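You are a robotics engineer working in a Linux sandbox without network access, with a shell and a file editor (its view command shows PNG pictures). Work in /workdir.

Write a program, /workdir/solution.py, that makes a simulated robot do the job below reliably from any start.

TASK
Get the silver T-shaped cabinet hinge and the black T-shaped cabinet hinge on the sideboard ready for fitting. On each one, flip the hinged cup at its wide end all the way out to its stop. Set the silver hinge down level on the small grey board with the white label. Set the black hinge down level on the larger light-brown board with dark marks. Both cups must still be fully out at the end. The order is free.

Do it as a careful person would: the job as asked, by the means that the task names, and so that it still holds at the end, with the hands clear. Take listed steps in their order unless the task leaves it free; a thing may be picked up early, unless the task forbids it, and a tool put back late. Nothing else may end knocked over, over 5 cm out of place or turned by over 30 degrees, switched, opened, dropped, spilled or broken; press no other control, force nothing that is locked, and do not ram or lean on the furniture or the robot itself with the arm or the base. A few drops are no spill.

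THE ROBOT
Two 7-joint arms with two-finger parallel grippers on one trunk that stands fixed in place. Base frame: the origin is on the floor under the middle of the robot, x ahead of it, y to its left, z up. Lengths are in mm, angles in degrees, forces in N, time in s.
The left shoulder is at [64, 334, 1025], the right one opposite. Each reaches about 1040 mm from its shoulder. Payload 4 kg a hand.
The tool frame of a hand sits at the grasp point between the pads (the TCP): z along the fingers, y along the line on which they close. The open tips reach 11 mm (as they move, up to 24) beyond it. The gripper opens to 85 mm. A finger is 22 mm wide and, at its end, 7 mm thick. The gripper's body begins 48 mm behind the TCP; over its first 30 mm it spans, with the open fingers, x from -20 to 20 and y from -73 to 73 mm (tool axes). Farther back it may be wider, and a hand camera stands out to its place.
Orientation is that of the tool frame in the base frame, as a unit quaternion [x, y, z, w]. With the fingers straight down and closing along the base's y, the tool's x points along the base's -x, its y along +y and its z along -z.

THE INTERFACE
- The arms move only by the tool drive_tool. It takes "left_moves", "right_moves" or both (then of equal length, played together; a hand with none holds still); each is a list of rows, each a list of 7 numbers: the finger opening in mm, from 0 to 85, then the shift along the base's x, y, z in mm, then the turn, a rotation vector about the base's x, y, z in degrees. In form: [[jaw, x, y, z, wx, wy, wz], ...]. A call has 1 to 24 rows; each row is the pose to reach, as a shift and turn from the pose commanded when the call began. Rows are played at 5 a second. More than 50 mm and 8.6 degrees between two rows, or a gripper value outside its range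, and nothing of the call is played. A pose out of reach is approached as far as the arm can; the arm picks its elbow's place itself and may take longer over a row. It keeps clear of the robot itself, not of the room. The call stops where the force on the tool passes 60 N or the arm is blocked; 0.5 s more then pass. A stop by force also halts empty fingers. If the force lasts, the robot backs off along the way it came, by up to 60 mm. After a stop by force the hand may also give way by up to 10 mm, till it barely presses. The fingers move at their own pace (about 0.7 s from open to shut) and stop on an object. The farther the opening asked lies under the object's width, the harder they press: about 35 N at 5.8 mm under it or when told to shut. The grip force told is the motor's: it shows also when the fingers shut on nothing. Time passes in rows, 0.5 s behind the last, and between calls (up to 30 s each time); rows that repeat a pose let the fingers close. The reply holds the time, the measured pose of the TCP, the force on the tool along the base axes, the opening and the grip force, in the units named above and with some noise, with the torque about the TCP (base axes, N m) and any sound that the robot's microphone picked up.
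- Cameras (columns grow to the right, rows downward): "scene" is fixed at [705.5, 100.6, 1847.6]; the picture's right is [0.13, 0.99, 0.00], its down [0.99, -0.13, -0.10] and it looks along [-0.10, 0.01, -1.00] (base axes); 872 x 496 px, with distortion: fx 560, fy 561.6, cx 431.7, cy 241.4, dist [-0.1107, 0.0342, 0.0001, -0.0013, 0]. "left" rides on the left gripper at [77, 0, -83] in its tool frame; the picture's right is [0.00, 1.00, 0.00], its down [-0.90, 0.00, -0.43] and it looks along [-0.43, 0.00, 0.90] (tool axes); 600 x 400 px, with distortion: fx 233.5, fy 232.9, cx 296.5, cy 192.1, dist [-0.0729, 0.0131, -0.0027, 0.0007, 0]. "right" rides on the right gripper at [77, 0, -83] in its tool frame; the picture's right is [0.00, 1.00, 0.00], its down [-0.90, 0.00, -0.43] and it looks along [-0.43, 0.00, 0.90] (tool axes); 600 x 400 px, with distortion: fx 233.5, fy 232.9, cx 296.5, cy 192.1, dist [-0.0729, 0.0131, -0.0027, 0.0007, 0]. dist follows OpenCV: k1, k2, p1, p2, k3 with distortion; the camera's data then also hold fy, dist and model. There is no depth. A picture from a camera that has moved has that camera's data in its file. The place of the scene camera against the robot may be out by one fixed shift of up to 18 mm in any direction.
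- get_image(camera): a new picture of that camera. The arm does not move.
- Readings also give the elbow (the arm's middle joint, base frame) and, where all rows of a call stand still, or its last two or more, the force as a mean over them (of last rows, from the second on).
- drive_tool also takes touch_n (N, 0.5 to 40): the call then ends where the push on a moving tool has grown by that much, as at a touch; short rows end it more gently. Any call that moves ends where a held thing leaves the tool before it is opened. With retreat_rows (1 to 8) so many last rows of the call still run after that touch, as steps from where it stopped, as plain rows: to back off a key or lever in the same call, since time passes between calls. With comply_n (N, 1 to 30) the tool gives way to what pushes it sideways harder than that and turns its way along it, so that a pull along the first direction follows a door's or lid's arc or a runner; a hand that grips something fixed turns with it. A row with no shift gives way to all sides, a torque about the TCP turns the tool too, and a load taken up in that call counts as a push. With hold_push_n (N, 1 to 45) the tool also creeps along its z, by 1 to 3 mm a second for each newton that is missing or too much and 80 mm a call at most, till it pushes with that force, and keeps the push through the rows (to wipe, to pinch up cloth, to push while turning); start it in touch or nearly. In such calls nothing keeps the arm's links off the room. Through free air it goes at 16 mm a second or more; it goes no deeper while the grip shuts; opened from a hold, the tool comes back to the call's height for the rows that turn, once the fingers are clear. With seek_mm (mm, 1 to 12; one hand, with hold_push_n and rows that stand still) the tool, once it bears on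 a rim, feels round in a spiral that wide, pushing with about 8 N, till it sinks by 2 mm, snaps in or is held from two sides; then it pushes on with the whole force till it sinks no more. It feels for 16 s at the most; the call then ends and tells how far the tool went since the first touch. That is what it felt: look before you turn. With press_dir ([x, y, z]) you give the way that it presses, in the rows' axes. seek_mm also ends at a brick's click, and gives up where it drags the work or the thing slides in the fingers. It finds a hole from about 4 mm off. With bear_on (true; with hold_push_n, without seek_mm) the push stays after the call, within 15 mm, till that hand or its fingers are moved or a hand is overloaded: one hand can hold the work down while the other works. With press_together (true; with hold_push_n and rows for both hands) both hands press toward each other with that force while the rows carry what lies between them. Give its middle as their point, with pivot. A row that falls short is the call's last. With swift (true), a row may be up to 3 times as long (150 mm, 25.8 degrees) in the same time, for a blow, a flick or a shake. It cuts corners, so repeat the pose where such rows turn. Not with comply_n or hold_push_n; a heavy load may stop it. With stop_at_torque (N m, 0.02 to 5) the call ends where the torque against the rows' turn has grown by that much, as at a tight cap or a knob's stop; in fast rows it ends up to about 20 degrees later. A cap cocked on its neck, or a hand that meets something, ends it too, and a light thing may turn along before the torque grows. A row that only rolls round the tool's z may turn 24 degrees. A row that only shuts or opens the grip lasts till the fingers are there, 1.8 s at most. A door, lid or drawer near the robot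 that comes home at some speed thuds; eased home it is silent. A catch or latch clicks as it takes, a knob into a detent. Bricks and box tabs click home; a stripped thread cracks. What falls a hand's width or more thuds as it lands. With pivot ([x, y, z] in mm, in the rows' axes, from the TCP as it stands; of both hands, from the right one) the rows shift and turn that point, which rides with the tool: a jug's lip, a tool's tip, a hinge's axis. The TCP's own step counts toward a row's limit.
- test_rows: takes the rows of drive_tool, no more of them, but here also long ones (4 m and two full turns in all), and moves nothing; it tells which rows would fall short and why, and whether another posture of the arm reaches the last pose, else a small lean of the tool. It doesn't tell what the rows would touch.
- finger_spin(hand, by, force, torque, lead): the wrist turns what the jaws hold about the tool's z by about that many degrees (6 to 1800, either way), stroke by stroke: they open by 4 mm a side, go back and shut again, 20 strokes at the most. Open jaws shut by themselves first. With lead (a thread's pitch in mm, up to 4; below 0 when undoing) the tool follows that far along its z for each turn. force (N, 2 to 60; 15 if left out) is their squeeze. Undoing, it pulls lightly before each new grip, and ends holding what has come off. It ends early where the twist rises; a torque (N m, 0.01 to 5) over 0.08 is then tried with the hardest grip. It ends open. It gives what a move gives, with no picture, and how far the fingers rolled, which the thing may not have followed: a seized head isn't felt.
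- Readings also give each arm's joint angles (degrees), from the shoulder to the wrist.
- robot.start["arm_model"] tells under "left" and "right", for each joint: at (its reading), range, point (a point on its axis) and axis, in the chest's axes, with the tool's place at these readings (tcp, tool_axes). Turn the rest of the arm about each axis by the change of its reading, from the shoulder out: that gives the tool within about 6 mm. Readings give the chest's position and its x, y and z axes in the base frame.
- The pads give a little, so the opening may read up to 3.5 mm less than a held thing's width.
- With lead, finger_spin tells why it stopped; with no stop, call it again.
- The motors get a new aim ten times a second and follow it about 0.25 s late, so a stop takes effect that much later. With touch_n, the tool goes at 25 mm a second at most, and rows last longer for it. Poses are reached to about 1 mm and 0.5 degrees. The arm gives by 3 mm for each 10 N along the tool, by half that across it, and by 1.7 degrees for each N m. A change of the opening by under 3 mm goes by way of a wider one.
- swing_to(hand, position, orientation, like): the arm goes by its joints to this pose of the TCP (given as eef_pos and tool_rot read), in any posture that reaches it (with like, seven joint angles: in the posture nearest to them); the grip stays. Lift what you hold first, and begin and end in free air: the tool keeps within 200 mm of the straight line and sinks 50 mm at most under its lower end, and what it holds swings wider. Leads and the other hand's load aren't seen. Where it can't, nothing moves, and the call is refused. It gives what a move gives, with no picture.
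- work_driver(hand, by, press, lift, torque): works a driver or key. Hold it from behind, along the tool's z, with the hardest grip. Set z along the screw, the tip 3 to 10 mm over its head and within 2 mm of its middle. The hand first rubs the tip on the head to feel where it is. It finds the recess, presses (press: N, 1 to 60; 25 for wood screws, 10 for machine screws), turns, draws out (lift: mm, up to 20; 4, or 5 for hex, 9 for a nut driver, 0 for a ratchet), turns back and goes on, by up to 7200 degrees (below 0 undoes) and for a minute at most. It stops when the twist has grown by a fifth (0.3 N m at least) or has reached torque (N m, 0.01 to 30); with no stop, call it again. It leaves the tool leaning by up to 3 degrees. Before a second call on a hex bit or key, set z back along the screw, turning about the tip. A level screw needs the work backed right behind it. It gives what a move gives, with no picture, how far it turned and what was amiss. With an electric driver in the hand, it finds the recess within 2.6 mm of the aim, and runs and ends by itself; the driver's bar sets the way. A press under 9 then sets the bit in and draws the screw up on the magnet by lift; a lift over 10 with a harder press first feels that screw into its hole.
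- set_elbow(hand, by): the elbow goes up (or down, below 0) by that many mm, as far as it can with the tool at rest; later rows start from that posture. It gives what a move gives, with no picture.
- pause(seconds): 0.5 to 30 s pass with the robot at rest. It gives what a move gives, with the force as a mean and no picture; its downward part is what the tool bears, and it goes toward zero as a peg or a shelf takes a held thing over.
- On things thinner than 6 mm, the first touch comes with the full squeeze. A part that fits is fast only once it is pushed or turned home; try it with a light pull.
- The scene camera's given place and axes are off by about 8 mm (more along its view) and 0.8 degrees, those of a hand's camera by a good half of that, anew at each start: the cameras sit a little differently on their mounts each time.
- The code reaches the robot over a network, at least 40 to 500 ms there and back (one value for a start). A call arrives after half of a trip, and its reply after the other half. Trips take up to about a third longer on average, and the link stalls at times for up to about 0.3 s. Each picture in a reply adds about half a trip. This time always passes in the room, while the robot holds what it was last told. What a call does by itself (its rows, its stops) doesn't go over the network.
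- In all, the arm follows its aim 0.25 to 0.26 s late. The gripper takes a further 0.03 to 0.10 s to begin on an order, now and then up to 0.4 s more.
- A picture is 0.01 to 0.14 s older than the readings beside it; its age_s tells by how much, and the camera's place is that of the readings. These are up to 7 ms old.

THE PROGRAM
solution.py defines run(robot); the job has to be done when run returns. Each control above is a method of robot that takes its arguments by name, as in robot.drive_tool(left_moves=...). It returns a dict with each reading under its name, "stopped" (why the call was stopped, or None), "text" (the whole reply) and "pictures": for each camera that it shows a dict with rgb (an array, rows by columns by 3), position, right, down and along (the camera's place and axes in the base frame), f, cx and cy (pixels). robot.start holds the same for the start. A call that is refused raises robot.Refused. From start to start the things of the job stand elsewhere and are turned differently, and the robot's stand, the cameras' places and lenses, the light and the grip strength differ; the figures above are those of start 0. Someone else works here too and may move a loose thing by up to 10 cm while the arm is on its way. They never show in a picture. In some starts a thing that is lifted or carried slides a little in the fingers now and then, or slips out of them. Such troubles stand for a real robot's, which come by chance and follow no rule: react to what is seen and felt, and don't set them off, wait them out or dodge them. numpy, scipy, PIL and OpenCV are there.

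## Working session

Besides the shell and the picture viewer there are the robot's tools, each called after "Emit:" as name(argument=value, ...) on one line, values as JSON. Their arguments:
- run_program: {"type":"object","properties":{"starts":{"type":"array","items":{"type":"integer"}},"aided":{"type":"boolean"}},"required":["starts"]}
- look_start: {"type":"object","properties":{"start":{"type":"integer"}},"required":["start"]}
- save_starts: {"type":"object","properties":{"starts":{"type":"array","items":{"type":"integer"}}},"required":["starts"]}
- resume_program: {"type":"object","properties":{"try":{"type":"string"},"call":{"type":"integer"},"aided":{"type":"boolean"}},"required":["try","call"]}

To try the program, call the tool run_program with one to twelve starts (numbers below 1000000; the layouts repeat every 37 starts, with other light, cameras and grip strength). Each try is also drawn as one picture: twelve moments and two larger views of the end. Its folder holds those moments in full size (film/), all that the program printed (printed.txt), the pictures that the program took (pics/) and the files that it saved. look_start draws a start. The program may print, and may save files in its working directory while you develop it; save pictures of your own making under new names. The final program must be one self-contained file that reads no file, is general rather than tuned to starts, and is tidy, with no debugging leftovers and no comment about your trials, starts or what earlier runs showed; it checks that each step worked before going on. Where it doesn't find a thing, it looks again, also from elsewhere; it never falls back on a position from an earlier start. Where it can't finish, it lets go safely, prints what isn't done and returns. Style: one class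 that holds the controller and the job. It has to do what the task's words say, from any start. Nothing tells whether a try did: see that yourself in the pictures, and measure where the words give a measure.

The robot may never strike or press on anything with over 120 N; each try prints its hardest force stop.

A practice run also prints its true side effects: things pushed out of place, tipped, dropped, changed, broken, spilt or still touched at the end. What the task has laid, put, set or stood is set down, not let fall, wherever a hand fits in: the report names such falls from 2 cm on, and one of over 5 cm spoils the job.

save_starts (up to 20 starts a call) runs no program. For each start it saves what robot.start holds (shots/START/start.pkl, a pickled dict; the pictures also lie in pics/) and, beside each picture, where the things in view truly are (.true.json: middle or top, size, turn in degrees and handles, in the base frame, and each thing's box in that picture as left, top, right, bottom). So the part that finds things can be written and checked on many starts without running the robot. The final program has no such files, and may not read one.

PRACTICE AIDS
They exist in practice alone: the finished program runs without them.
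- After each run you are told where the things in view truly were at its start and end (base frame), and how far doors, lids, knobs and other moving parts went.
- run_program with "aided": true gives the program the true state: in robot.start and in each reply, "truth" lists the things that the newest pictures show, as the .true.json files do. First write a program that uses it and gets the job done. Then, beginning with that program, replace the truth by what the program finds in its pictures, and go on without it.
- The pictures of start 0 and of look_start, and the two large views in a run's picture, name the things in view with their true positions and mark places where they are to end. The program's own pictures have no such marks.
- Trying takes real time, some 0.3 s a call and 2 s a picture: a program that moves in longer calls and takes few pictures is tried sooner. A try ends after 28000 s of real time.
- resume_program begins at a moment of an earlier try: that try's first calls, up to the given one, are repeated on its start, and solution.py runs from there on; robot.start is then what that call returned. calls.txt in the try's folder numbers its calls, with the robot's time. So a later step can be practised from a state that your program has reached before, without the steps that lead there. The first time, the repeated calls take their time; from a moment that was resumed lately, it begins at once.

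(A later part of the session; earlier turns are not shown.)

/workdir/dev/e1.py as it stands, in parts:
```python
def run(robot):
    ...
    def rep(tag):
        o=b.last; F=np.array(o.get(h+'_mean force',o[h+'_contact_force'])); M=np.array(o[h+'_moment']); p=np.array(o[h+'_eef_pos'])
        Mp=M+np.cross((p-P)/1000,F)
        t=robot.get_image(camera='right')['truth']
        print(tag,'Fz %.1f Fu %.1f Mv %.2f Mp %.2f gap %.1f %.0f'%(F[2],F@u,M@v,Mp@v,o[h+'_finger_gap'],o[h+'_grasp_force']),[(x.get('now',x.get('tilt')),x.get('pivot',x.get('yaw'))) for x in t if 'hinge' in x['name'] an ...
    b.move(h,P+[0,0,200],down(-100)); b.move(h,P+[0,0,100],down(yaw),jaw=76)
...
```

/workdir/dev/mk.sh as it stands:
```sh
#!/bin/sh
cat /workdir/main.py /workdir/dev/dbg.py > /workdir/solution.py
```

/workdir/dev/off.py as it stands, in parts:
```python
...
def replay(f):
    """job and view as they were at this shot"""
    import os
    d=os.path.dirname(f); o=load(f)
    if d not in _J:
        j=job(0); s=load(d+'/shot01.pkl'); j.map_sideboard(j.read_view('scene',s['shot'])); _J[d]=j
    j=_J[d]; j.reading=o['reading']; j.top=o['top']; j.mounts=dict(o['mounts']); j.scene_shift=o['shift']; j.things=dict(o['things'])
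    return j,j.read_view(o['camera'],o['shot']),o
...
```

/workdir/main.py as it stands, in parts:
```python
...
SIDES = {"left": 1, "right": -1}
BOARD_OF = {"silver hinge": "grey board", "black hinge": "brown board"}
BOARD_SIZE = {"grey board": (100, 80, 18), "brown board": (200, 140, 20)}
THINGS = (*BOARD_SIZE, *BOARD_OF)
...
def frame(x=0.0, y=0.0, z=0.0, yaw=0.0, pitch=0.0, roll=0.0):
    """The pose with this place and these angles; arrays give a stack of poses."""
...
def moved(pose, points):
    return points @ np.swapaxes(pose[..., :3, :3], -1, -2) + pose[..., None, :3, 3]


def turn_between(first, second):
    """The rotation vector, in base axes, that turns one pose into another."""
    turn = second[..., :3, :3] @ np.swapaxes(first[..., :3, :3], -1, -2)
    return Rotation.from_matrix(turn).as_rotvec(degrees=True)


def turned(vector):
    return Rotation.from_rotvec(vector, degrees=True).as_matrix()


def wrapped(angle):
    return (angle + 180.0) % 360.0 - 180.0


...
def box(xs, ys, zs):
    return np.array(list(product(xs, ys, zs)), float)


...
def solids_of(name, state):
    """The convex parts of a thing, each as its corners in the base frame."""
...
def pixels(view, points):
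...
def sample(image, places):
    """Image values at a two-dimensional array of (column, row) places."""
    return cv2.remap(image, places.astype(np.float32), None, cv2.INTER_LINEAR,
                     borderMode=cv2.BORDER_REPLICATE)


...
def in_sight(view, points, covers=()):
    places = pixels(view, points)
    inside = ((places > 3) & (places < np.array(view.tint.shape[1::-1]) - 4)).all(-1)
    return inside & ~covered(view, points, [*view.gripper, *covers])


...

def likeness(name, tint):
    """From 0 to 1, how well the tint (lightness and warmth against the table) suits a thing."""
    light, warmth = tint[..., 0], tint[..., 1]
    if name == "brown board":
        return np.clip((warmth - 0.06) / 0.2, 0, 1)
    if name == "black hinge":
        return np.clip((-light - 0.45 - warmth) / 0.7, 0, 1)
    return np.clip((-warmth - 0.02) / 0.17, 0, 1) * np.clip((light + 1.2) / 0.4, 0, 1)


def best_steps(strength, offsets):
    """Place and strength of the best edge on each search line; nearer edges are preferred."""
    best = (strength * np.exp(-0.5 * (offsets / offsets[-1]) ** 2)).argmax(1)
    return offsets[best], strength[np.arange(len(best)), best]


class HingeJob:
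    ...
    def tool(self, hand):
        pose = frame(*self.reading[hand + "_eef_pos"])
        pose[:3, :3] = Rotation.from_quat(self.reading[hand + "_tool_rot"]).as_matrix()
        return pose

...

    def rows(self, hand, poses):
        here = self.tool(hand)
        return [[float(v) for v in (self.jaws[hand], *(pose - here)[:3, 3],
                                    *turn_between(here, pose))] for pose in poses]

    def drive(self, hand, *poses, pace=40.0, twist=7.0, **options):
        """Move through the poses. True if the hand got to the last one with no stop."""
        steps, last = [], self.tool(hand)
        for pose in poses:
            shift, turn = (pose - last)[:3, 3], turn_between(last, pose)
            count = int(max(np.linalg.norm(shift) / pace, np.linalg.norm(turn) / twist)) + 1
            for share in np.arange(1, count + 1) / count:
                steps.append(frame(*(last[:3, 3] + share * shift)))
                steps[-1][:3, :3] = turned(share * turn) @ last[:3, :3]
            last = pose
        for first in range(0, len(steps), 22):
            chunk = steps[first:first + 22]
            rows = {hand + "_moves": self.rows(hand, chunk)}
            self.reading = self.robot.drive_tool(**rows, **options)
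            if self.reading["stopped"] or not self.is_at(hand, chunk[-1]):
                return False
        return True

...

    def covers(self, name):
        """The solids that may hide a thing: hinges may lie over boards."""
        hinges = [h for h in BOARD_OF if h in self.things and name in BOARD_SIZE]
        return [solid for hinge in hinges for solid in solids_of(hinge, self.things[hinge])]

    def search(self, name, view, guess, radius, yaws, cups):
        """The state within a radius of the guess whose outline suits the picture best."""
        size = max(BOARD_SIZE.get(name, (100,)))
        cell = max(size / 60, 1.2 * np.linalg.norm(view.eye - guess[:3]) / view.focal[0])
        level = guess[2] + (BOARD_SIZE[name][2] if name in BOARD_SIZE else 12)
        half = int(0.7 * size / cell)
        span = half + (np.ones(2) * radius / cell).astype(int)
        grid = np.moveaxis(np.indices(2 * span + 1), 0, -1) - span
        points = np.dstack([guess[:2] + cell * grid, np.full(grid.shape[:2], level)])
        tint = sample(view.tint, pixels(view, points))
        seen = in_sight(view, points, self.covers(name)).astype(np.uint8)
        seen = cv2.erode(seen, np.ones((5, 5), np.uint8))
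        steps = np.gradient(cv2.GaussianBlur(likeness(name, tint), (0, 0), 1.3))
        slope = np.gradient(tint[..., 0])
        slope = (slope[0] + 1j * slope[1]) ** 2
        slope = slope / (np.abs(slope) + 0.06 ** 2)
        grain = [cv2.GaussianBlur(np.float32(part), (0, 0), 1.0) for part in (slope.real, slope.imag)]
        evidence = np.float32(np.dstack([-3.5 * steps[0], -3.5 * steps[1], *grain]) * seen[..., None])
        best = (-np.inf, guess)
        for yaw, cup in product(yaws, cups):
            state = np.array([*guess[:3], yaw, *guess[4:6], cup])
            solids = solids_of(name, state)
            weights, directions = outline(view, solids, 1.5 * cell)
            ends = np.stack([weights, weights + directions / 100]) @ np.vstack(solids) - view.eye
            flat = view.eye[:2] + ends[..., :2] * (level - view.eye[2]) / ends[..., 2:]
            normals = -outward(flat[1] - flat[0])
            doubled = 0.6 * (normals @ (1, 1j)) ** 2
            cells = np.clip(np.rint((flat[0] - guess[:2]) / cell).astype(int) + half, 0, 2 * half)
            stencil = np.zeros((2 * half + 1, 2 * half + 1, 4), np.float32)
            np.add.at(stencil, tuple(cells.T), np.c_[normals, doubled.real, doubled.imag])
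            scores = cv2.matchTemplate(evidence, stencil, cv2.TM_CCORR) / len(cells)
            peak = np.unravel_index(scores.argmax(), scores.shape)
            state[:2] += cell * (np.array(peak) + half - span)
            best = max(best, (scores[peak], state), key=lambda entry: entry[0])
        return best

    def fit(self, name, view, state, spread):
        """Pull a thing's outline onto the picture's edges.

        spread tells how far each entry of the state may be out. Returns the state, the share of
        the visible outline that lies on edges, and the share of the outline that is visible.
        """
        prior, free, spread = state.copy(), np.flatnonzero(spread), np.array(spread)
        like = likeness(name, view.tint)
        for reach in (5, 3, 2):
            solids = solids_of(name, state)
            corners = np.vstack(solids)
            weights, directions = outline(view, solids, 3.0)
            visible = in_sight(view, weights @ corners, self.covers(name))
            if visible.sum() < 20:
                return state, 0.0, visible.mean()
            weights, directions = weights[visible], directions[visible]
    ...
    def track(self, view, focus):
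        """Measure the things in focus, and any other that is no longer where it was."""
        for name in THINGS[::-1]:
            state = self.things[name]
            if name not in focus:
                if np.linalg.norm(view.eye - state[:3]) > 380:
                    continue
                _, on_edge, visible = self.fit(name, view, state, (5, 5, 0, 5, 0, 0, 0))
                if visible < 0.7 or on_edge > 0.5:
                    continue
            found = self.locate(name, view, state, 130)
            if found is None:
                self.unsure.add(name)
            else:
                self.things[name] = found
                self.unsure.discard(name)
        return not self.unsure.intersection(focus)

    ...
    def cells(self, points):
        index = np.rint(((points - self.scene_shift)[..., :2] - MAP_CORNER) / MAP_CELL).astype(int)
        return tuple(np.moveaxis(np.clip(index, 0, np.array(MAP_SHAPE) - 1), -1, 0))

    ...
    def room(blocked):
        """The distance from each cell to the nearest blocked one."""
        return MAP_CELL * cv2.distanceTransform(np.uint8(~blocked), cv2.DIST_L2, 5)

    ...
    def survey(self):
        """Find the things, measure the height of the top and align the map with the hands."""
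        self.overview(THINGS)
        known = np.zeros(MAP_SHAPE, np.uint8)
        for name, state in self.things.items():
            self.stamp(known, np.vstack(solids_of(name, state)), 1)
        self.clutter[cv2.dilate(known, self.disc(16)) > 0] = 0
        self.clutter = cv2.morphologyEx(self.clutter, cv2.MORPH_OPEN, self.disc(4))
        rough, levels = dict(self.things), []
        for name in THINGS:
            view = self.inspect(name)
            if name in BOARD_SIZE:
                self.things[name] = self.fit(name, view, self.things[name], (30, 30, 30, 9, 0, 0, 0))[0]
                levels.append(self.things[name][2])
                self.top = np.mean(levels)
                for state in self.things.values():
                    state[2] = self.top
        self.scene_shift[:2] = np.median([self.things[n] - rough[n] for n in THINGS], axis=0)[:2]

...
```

View /workdir/tmp/a.png

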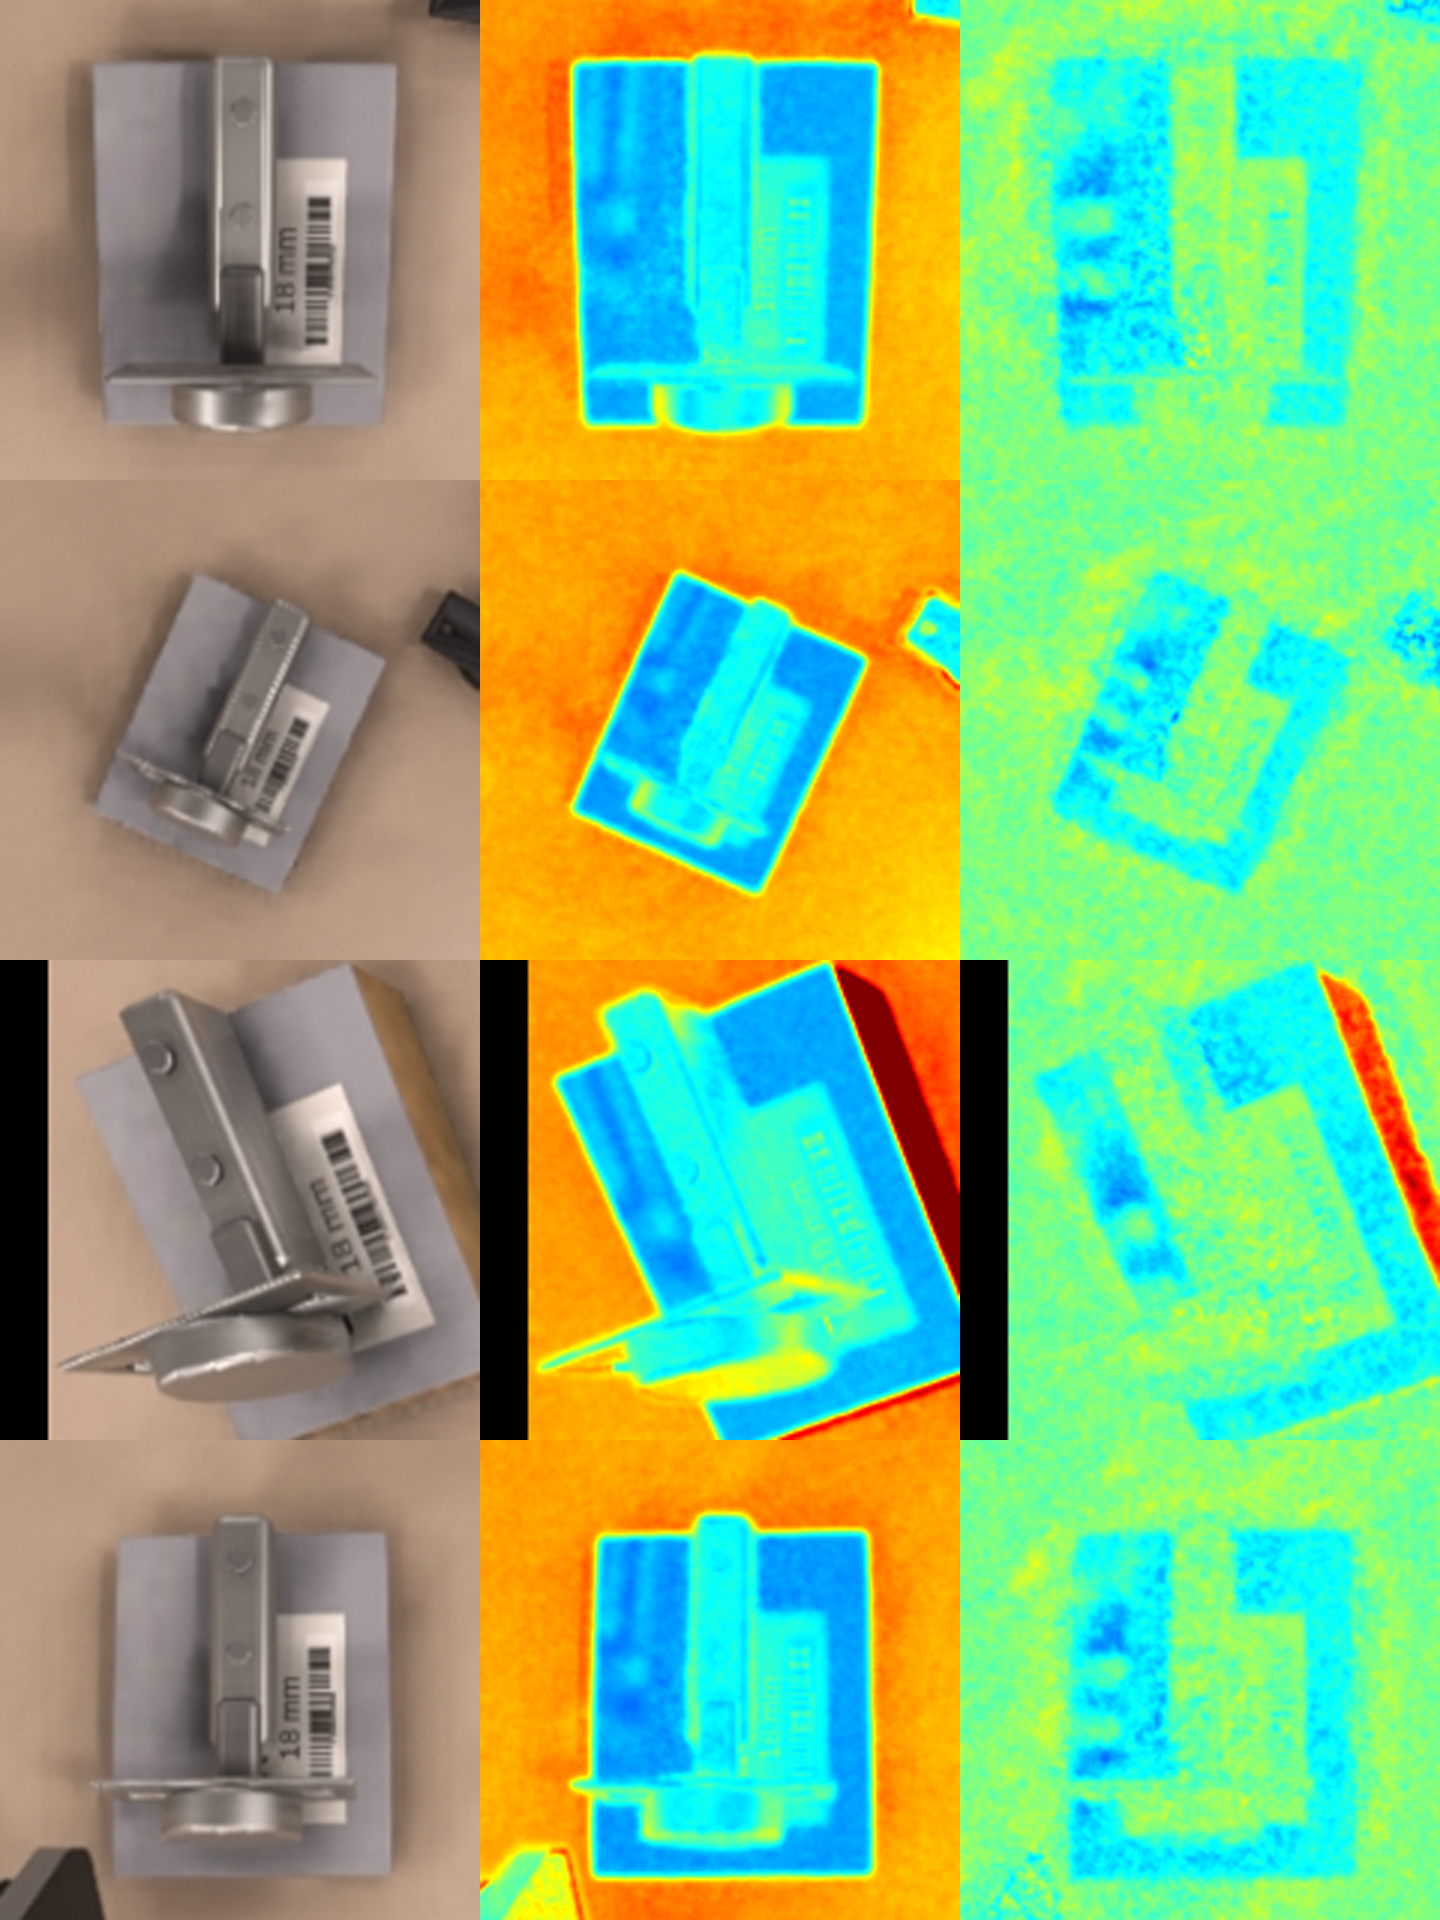

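```bash
cd /workdir && cat > dev/ed.py <<'EOF'
class Ed:
    def __init__(s,f='/workdir/main.py'): s.f=f; s.s=open(f).read()
    def rep(s,a,b,n=1):
        assert a in s.s, a
        s.s=s.s.replace(a,b,n)
    def cut(s,a,b,new):
        i=s.s.index(a); j=s.s.index(b,i) if b else len(s.s)
        s.s=s.s[:i]+new+s.s[j:]
    def save(s): open(s.f,'w').write(s.s)
EOF
python3 - <<'EOF'
from dev.ed import Ed
e=Ed()
e.cut("def likeness(name, tint):","def best_steps",'''def ramp(values, low, high):
    return np.clip((values - low) / (high - low), 0, 1)


''')
e.cut("    def rows(self, hand, poses):","    def drive(",'''    def rows(self, hand, poses):
        here, rows, last = self.tool(hand), [], np.zeros(3)
        for pose in poses:
            turn = turn_between(here, pose)
            if np.linalg.norm(turn - last) > 180:
                turn *= 1 - 360 / np.linalg.norm(turn)
            rows.append([float(v) for v in (self.jaws[hand], *(pose - here)[:3, 3], *turn)])
            last = turn
        return rows

''')
e.cut("    def covers(self, name):","    def search(",'''    def likeness(self, name, view):
        """From 0 to 1, how well each pixel's lightness and warmth against the table suit a thing."""
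        light, warmth = view.tint[..., 0], view.tint[..., 1]
        if name == "brown board":
            return ramp(warmth, 0.06, 0.26)
        if name == "black hinge":
            return ramp(light + warmth, -0.45, -1.15)
        like = ramp(warmth, -0.02, -0.19) * ramp(light, -1.2, -0.8)
        if name == "silver hinge" and "grey board" in self.things:
            corners = solids_of("grey board", self.things["grey board"])[0]
            if in_sight(view, corners).any():
                face = np.zeros(light.shape, np.uint8)
                cv2.fillConvexPoly(face, cv2.convexHull(np.int32(pixels(view, corners))), 1)
                face = cv2.dilate(face, np.ones((7, 7), np.uint8)) > 0
                blue = np.percentile(warmth[face], 20)
                if blue < -0.2:  # on the bluish board, silver is the warmer colour
                    like[face] *= ramp(warmth - blue, 0.03, 0.1)[face]
        return like

    def covers(self, name):
        """The solids of the hinges that may hide a thing or be taken for it."""
        hinges = self.things.keys() & BOARD_OF.keys() - {name}
        return [solid for hinge in hinges for solid in solids_of(hinge, self.things[hinge])]

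''')
e.rep('''        tint = sample(view.tint, pixels(view, points))
        seen = in_sight''','''        places = pixels(view, points)
        seen = in_sight''')
e.rep('''cv2.GaussianBlur(likeness(name, tint), (0, 0), 1.3))
        slope = np.gradient(tint[..., 0])''','''cv2.GaussianBlur(sample(self.likeness(name, view), places), (0, 0), 1.3))
        slope = np.gradient(sample(view.tint, places)[..., 0])''')
e.rep('''        best = (-np.inf, guess)
''','''        best = (-np.inf, guess)
        outside = self.room(~self.beyond)[self.cells(points[half:-half, half:-half])] > 30
''')
e.rep("cv2.TM_CCORR) / len(cells)\n","cv2.TM_CCORR) / len(cells) - outside\n")
e.rep("like = likeness(name, view.tint)","like = self.likeness(name, view)")
e.rep("        for name in THINGS[::-1]:\n","        for name in THINGS:\n")
e.save()
EOF
cat > dev/t11.py <<'EOF'
from dev.off import *
import glob,sys
# quality at the true state for all hinge sightings
def inside(v,n,st):
    P=moved(frame(*st[:6]),box(np.linspace(-30,40,15),(-3,0,3),(13.5,)))
    return np.median(sample(v.tint,pixels(v,P)[None])[0],0)
for f in sorted(glob.glob('runs/008_start0/shot*.pkl')):
    j,v,o=replay(f); j.things.update(o['truth'])
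    for n in BOARD_OF:
        if n not in o['truth']: continue
        t=o['truth'][n]
        if np.isnan(t[6]) or (o['camera']!='scene' and np.linalg.norm(v.eye-t[:3])>330): continue
        j.things['silver hinge']=j.things['silver hinge'] if 'silver hinge' in o['truth'] else np.zeros(7)
        j.things['black hinge']=j.things['black hinge'] if 'black hinge' in o['truth'] else np.zeros(7)
        sc,st=j.search(n,v,t,130,t[3]+np.arange(0,360,9),[t[6]])
        st2,oe,vis=j.fit(n,v,t,(9,9,0,9,0,0,15))
        if vis<.6: continue
        d=turned([0,0,-t[3]])@(st2-t)[:3]
        sight=turned([0,0,-t[3]])@(v.eye-t[:3])
        print(f[-10:-4],o['camera'][:1],n[:5],'z%d c%3d'%(t[2],t[6]),'sight',sight.round(),'s %.2f off %4.1f %4.0f'%(sc,np.linalg.norm((st-t)[:2]),wrapped(st[3]-t[3])),'e %.2f v %.2f'%(oe,vis),d[:2],'%.1f %.0f'%(st2[3]-t[3],st2[6]-t[6]),inside(v,n,t))
EOF
python3 -m dev.t11 | sort -k3,5 -s
```

```text
shot01 s black z920 c  0 sight [-134.  133.  928.] s 0.98 off 12.2    0 e 0.98 v 1.00 [ 9.52 -7.51] -0.1 -12 [-1.15 -0.06 -0.01]
shot02 l black z920 c  0 sight [-132.   52.  271.] s 1.02 off  0.0    0 e 0.98 v 1.00 [0.44 0.36] -0.1 -8 [-0.75 -0.21 -0.01]
shot05 r black z920 c  0 sight [  5. -26. 276.] s 0.94 off  1.7    0 e 0.94 v 1.00 [-1.13 -0.97] -0.5 -8 [-1.22 -0.21 -0.01]
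shot09 l black z920 c  0 sight [-66.  77. 162.] s 0.67 off  1.7    0 e 0.96 v 0.84 [0.03 0.32] 0.3 -6 [-0.58 -0.2  -0.01]
shot10 l black z920 c  0 sight [-98.  74. 207.] s 0.65 off  1.7    0 e 0.97 v 0.80 [0.49 0.28] 0.4 -8 [-1.21 -0.2  -0.01]
shot11 l black z920 c  0 sight [-141.   59.  290.] s 1.05 off  1.7    0 e 0.96 v 1.00 [0.62 0.88] -0.2 -7 [-0.82 -0.21 -0.01]
shot12 l black z920 c  0 sight [-94.  43. 206.] s 0.75 off  0.0    0 e 0.97 v 0.80 [0.35 0.01] 0.1 -8 [-1.27 -0.2  -0.01]
shot13 l black z920 c  0 sight [-136.   31.  290.] s 1.05 off  1.7    0 e 0.99 v 1.00 [0.59 0.51] -0.2 -8 [-0.8  -0.21 -0.01]
shot14 r black z920 c  0 sight [-27.  -1. 201.] s 1.02 off  0.0    0 e 0.96 v 1.00 [-0.77 -0.18] -0.3 -12 [-0.86 -0.22 -0.01]
shot15 r black z920 c  0 sight [-30.  -1. 201.] s 1.03 off  0.0    0 e 0.97 v 1.00 [-0.84  0.24] -0.2 -11 [-0.82 -0.21 -0.01]
shot16 r black z920 c  0 sight [ 74.  -2. 175.] s 1.14 off  0.0    0 e 1.00 v 1.00 [-0.67  0.59] -0.3 -4 [-1.06 -0.22 -0.01]
shot17 r black z920 c100 sight [ 73.   4. 175.] s 1.13 off  1.7    0 e 0.98 v 1.00 [-1.25  0.21] -0.0 2 [-1.09 -0.22 -0.01]
shot18 l black z920 c100 sight [-25.   2. 187.] s 0.95 off  0.0    0 e 0.96 v 1.00 [-0.29 -0.37] 0.2 -2 [-0.97 -0.21 -0.01]
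shot19 l black z920 c100 sight [ 16.  15. 271.] s 0.86 off  2.4    0 e 1.00 v 1.00 [-1.09 -0.64] 0.3 -0 [-1.03 -0.2  -0.02]
shot20 l black z920 c100 sight [-25.   2. 187.] s 0.95 off  0.0    0 e 0.95 v 1.00 [-0.12 -0.07] 0.2 -3 [-1.01 -0.21 -0.02]
shot21 l black z920 c100 sight [  7.  49. 267.] s 0.88 off  2.4    0 e 0.99 v 1.00 [-1.42 -0.38] 0.4 0 [-1.06 -0.21 -0.01]
shot22 l black z920 c100 sight [ 42. -13. 269.] s 0.94 off  1.7    0 e 0.99 v 1.00 [-0.33 -0.97] 0.3 1 [-0.89 -0.21 -0.02]
shot23 l black z920 c100 sight [-23.   3. 188.] s 0.91 off  1.7    0 e 0.97 v 1.00 [-0.64 -0.44] 0.2 -2 [-0.94 -0.21 -0.02]
shot24 l black z920 c100 sight [ 18.  13. 271.] s 0.88 off  1.7    0 e 0.99 v 1.00 [-0.98 -1.06] 0.3 0 [-0.99 -0.2  -0.01]
shot25 l black z920 c100 sight [-23.   1. 189.] s 0.91 off  1.7    0 e 0.94 v 1.00 [-0.86 -0.32] 0.2 -2 [-0.95 -0.21 -0.02]
shot26 l black z920 c100 sight [-10.  19. 272.] s 0.95 off  0.0    0 e 0.98 v 1.00 [ 0.6  -0.29] 0.5 -2 [-0.84 -0.21 -0.01]
shot27 l black z920 c100 sight [-23.   2. 188.] s 0.93 off  0.0    0 e 0.96 v 1.00 [-0.55 -0.16] 0.2 -2 [-0.92 -0.2  -0.01]
shot32 l black z920 c100 sight [-54. -79. 286.] s 0.54 off  1.7    0 e 0.98 v 0.69 [-0.76 -1.25] -0.1 -3 [-0.86 -0.18 -0.01]
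shot34 l black z920 c100 sight [ -66. -102.  286.] s 0.51 off  1.7    0 e 0.96 v 0.65 [-0.95 -1.95] -0.5 -3 [-0.87 -0.14 -0.01]
shot35 s black z920 c100 sight [  -9. -219.  928.] s 0.80 off  0.0    0 e 0.95 v 1.00 [-0.16  1.23] 0.0 -3 [-0.85 -0.21 -0.02]
shot36 r black z920 c100 sight [ -6.  19. 275.] s 0.90 off  0.0    0 e 0.96 v 1.00 [-0.26  0.87] 0.3 -1 [-0.83 -0.21 -0.01]
shot37 r black z920 c100 sight [ -58. -110.  293.] s 0.68 off  0.0    0 e 0.97 v 0.81 [0.07 0.31] -0.2 -3 [-0.8  -0.22 -0.01]
shot39 l black z920 c100 sight [ -11. -134.  287.] s 0.84 off  1.7    0 e 0.97 v 1.00 [-0.19 -2.08] -0.0 -2 [-0.64 -0.21 -0.01]
shot40 l black z920 c100 sight [  25. -141.  278.] s 0.59 off  3.7    0 e 0.95 v 0.85 [-0.24 -2.02] 0.5 1 [-0.59 -0.21 -0.01]
shot41 s black z920 c100 sight [  -9. -219.  928.] s 0.80 off  0.0    0 e 0.95 v 1.00 [-0.13  1.21] 0.1 -3 [-0.85 -0.21 -0.01]
shot43 l black z920 c100 sight [-57. -24. 271.] s 0.98 off  2.4    0 e 0.98 v 1.00 [-1.29 -0.86] 0.1 -2 [-0.93 -0.21 -0.01]
shot52 l black z920 c100 sight [ -7.   4. 190.] s 0.86 off  2.4    0 e 0.95 v 1.00 [-0.52 -0.39] 0.3 -1 [-0.96 -0.21 -0.01]
shot53 l black z920 c100 sight [ -9.   4. 191.] s 0.90 off  1.7    0 e 0.94 v 1.00 [-0.66 -0.07] 0.1 -1 [-1.02 -0.21 -0.02]
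shot54 l black z920 c100 sight [ 32.   2. 198.] s 0.93 off  1.7    0 e 0.96 v 1.00 [-1.47 -0.01] 0.3 2 [-1.07 -0.21 -0.01]
shot56 l black z940 c100 sight [ 30.   2. 196.] s 0.88 off  1.7    0 e 0.97 v 1.00 [-1.15 -0.48] 0.1 2 [-1.09 -0.21 -0.01]
shot59 l black z940 c100 sight [ 17.  15. 272.] s 0.82 off  0.0    0 e 0.97 v 1.00 [-0.45 -0.6 ] 0.4 0 [-0.71 -0.2  -0.01]
shot62 l black z940 c100 sight [ 43. -11. 269.] s 0.83 off  0.0    0 e 0.96 v 1.00 [-0.24 -0.97] 0.0 1 [-0.78 -0.2  -0.01]
shot55 l black z957 c100 sight [ -2.   2. 137.] s 0.47 off  0.0    0 e 0.92 v 0.65 [-1.11 -0.4 ] 0.4 3 [-1.25 -0.22 -0.01]
shot01 s silve z920 c  0 sight [183. -39. 928.] s 1.05 off 10.3    0 e 1.00 v 1.00 [ 1.24 -9.48] 0.1 -1 [-0.29 -0.04 -0.  ]
shot04 l silve z920 c  0 sight [-21. -14. 272.] s 1.03 off  1.7    0 e 0.99 v 1.00 [0.14 0.24] 0.5 -9 [-0.25 -0.2  -0.  ]
shot06 l silve z920 c  0 sight [ 72.  -2. 172.] s 1.05 off  0.0    0 e 0.77 v 1.00 [-1.45  0.43] 0.5 -8 [-0.11 -0.2   0.  ]
shot07 l silve z920 c100 sight [ 73.   1. 172.] s 0.81 off  0.0    0 e 0.77 v 1.00 [-2.37 -0.07] -0.3 8 [-0.21 -0.2   0.  ]
shot08 l silve z920 c100 sight [ 22.  -2. 188.] s 0.82 off  0.0    0 e 0.89 v 1.00 [-3.34  0.2 ] 0.5 8 [-0.38 -0.2   0.  ]
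shot10 l silve z938 c100 sight [ 19.  -2. 189.] s 0.40 off  1.7    0 e 0.76 v 1.00 [0.51 0.28] -0.6 2 [-0.22 -0.21  0.  ]
shot11 l silve z938 c100 sight [-25. -13. 272.] s 0.44 off  2.4    0 e 0.82 v 1.00 [0.35 1.13] -1.3 -2 [-0.27 -0.21  0.  ]
shot12 l silve z938 c100 sight [ 21. -34. 188.] s 0.44 off  0.0    0 e 0.96 v 0.98 [ 0.47 -0.25] 0.1 1 [-0.3 -0.2  0. ]
shot13 l silve z938 c100 sight [-22. -41. 272.] s 0.44 off  0.0    0 e 0.84 v 1.00 [0.27 0.43] -0.8 -3 [-0.3 -0.2  0. ]
shot15 r silve z938 c100 sight [ -62. -148.  183.] s 0.28 off  1.7    0 e 0.80 v 0.81 [-0.65 -2.19] -0.9 1 [-0.57 -0.19  0.  ]
shot16 r silve z938 c100 sight [-162. -119.  157.] s 0.25 off  3.7    0 e 0.78 v 0.78 [-1.81 -2.57] -0.3 4 [-0.38 -0.24 -0.01]
shot17 r silve z938 c100 sight [-164. -120.  157.] s 0.24 off 25.4   63 e 0.76 v 0.77 [-1.84 -2.42] -0.1 5 [-0.34 -0.24 -0.01]
shot18 l silve z938 c100 sight [ -71. -149.  169.] s 0.43 off  1.7    0 e 0.80 v 0.99 [-0.55 -1.31] -0.0 1 [-0.48 -0.2   0.  ]
shot19 l silve z938 c100 sight [-113. -148.  253.] s 0.29 off  1.7    0 e 0.86 v 0.80 [-0.87 -1.07] -0.1 3 [-0.43 -0.21  0.  ]
shot20 l silve z938 c100 sight [ -70. -149.  169.] s 0.43 off  1.7    0 e 0.85 v 0.99 [-0.79 -1.55] -0.4 1 [-0.47 -0.2   0.  ]
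shot23 l silve z938 c100 sight [ -73. -149.  170.] s 0.45 off  1.7    0 e 0.87 v 1.00 [-0.46 -1.73] 0.4 1 [-0.5 -0.2  0. ]
shot24 l silve z938 c100 sight [-114. -146.  253.] s 0.28 off  1.7    0 e 0.85 v 0.79 [-1.1  -0.57] -0.3 3 [-0.43 -0.21 -0.  ]
shot25 l silve z938 c100 sight [ -72. -147.  171.] s 0.44 off  0.0    0 e 0.84 v 1.00 [-0.42 -1.64] 0.3 2 [-0.51 -0.2  -0.  ]
shot27 l silve z938 c100 sight [ -72. -148.  170.] s 0.43 off  1.7    0 e 0.88 v 1.00 [-0.76 -1.79] 0.3 1 [-0.48 -0.2   0.  ]
shot28 l silve z938 c100 sight [ 14. -38. 188.] s 0.45 off  0.0    0 e 0.93 v 1.00 [ 0.55 -0.25] -0.2 0 [-0.29 -0.2   0.  ]
shot29 l silve z938 c100 sight [ 23. -36. 188.] s 0.43 off  0.0    0 e 0.87 v 0.97 [ 0.48 -0.09] -0.1 2 [-0.28 -0.2  -0.  ]
shot31 l silve z938 c100 sight [  86. -131.  250.] s 0.31 off 16.7    0 e 0.90 v 0.72 [ 1.16 -0.29] -0.2 3 [-0.14 -0.22  0.  ]
shot32 l silve z938 c100 sight [-17. -80. 268.] s 0.42 off  0.0    0 e 0.94 v 1.00 [ 0.15 -0.18] -0.7 -2 [-0.32 -0.21  0.  ]
shot33 l silve z938 c100 sight [ -4. -28. 271.] s 0.35 off  1.7    0 e 0.76 v 1.00 [0.18 0.9 ] -0.8 -0 [-0.26 -0.21 -0.  ]
shot34 l silve z938 c100 sight [  1. -63. 268.] s 0.35 off  1.7    0 e 0.88 v 1.00 [0.85 0.03] -0.7 -1 [-0.3  -0.21  0.  ]
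shot35 s silve z938 c100 sight [-17.  67. 910.] s 0.34 off  0.0    0 e 0.79 v 1.00 [-0.01 -0.32] -1.4 -2 [-0.15 -0.22 -0.  ]
shot36 r silve z938 c100 sight [ -94. -159.  257.] s 0.27 off  3.7    0 e 0.92 v 0.72 [-1.54 -2.78] -0.0 2 [-0.49 -0.21  0.  ]
shot37 r silve z938 c100 sight [ -4. -53. 275.] s 0.45 off  1.7    0 e 0.92 v 1.00 [-0.44 -1.12] -0.9 -0 [-0.4  -0.21  0.  ]
shot38 l silve z938 c100 sight [-33. -35. 198.] s 0.49 off  0.0    0 e 0.88 v 1.00 [0.25 0.44] -0.6 -3 [-0.36 -0.21 -0.  ]
shot39 l silve z938 c100 sight [-42. -15. 269.] s 0.47 off  1.7    0 e 0.82 v 1.00 [-0.41  0.86] -0.8 -3 [-0.28 -0.21 -0.  ]
shot40 l silve z938 c100 sight [-74.   3. 260.] s 0.49 off  1.7    0 e 0.85 v 1.00 [-0.94  0.81] -0.2 -3 [-0.32 -0.21 -0.  ]
shot41 s silve z938 c100 sight [-17.  67. 910.] s 0.34 off  0.0    0 e 0.77 v 1.00 [-0.13 -0.22] -1.3 -2 [-0.16 -0.22  0.  ]
shot43 l silve z938 c100 sight [ -31. -134.  253.] s 0.38 off  0.0    0 e 0.88 v 1.00 [ 0.09 -0.85] 0.1 1 [-0.35 -0.2   0.  ]
shot52 l silve z938 c100 sight [ -88. -145.  172.] s 0.46 off  1.7    0 e 0.85 v 1.00 [-0.79 -1.14] 0.0 2 [-0.53 -0.2   0.  ]
shot53 l silve z938 c100 sight [ -88. -145.  173.] s 0.44 off  1.7    0 e 0.88 v 1.00 [-0.56 -1.51] 0.2 2 [-0.54 -0.2   0.  ]
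shot54 l silve z938 c100 sight [-127. -131.  180.] s 0.41 off  0.0    0 e 0.90 v 1.00 [-0.87 -1.19] 0.6 4 [-0.51 -0.22 -0.  ]
shot60 l silve z938 c100 sight [-23. -13. 254.] s 0.42 off  0.0    0 e 0.78 v 1.00 [-0.05  0.69] -1.2 -3 [-0.29 -0.21 -0.  ]
```

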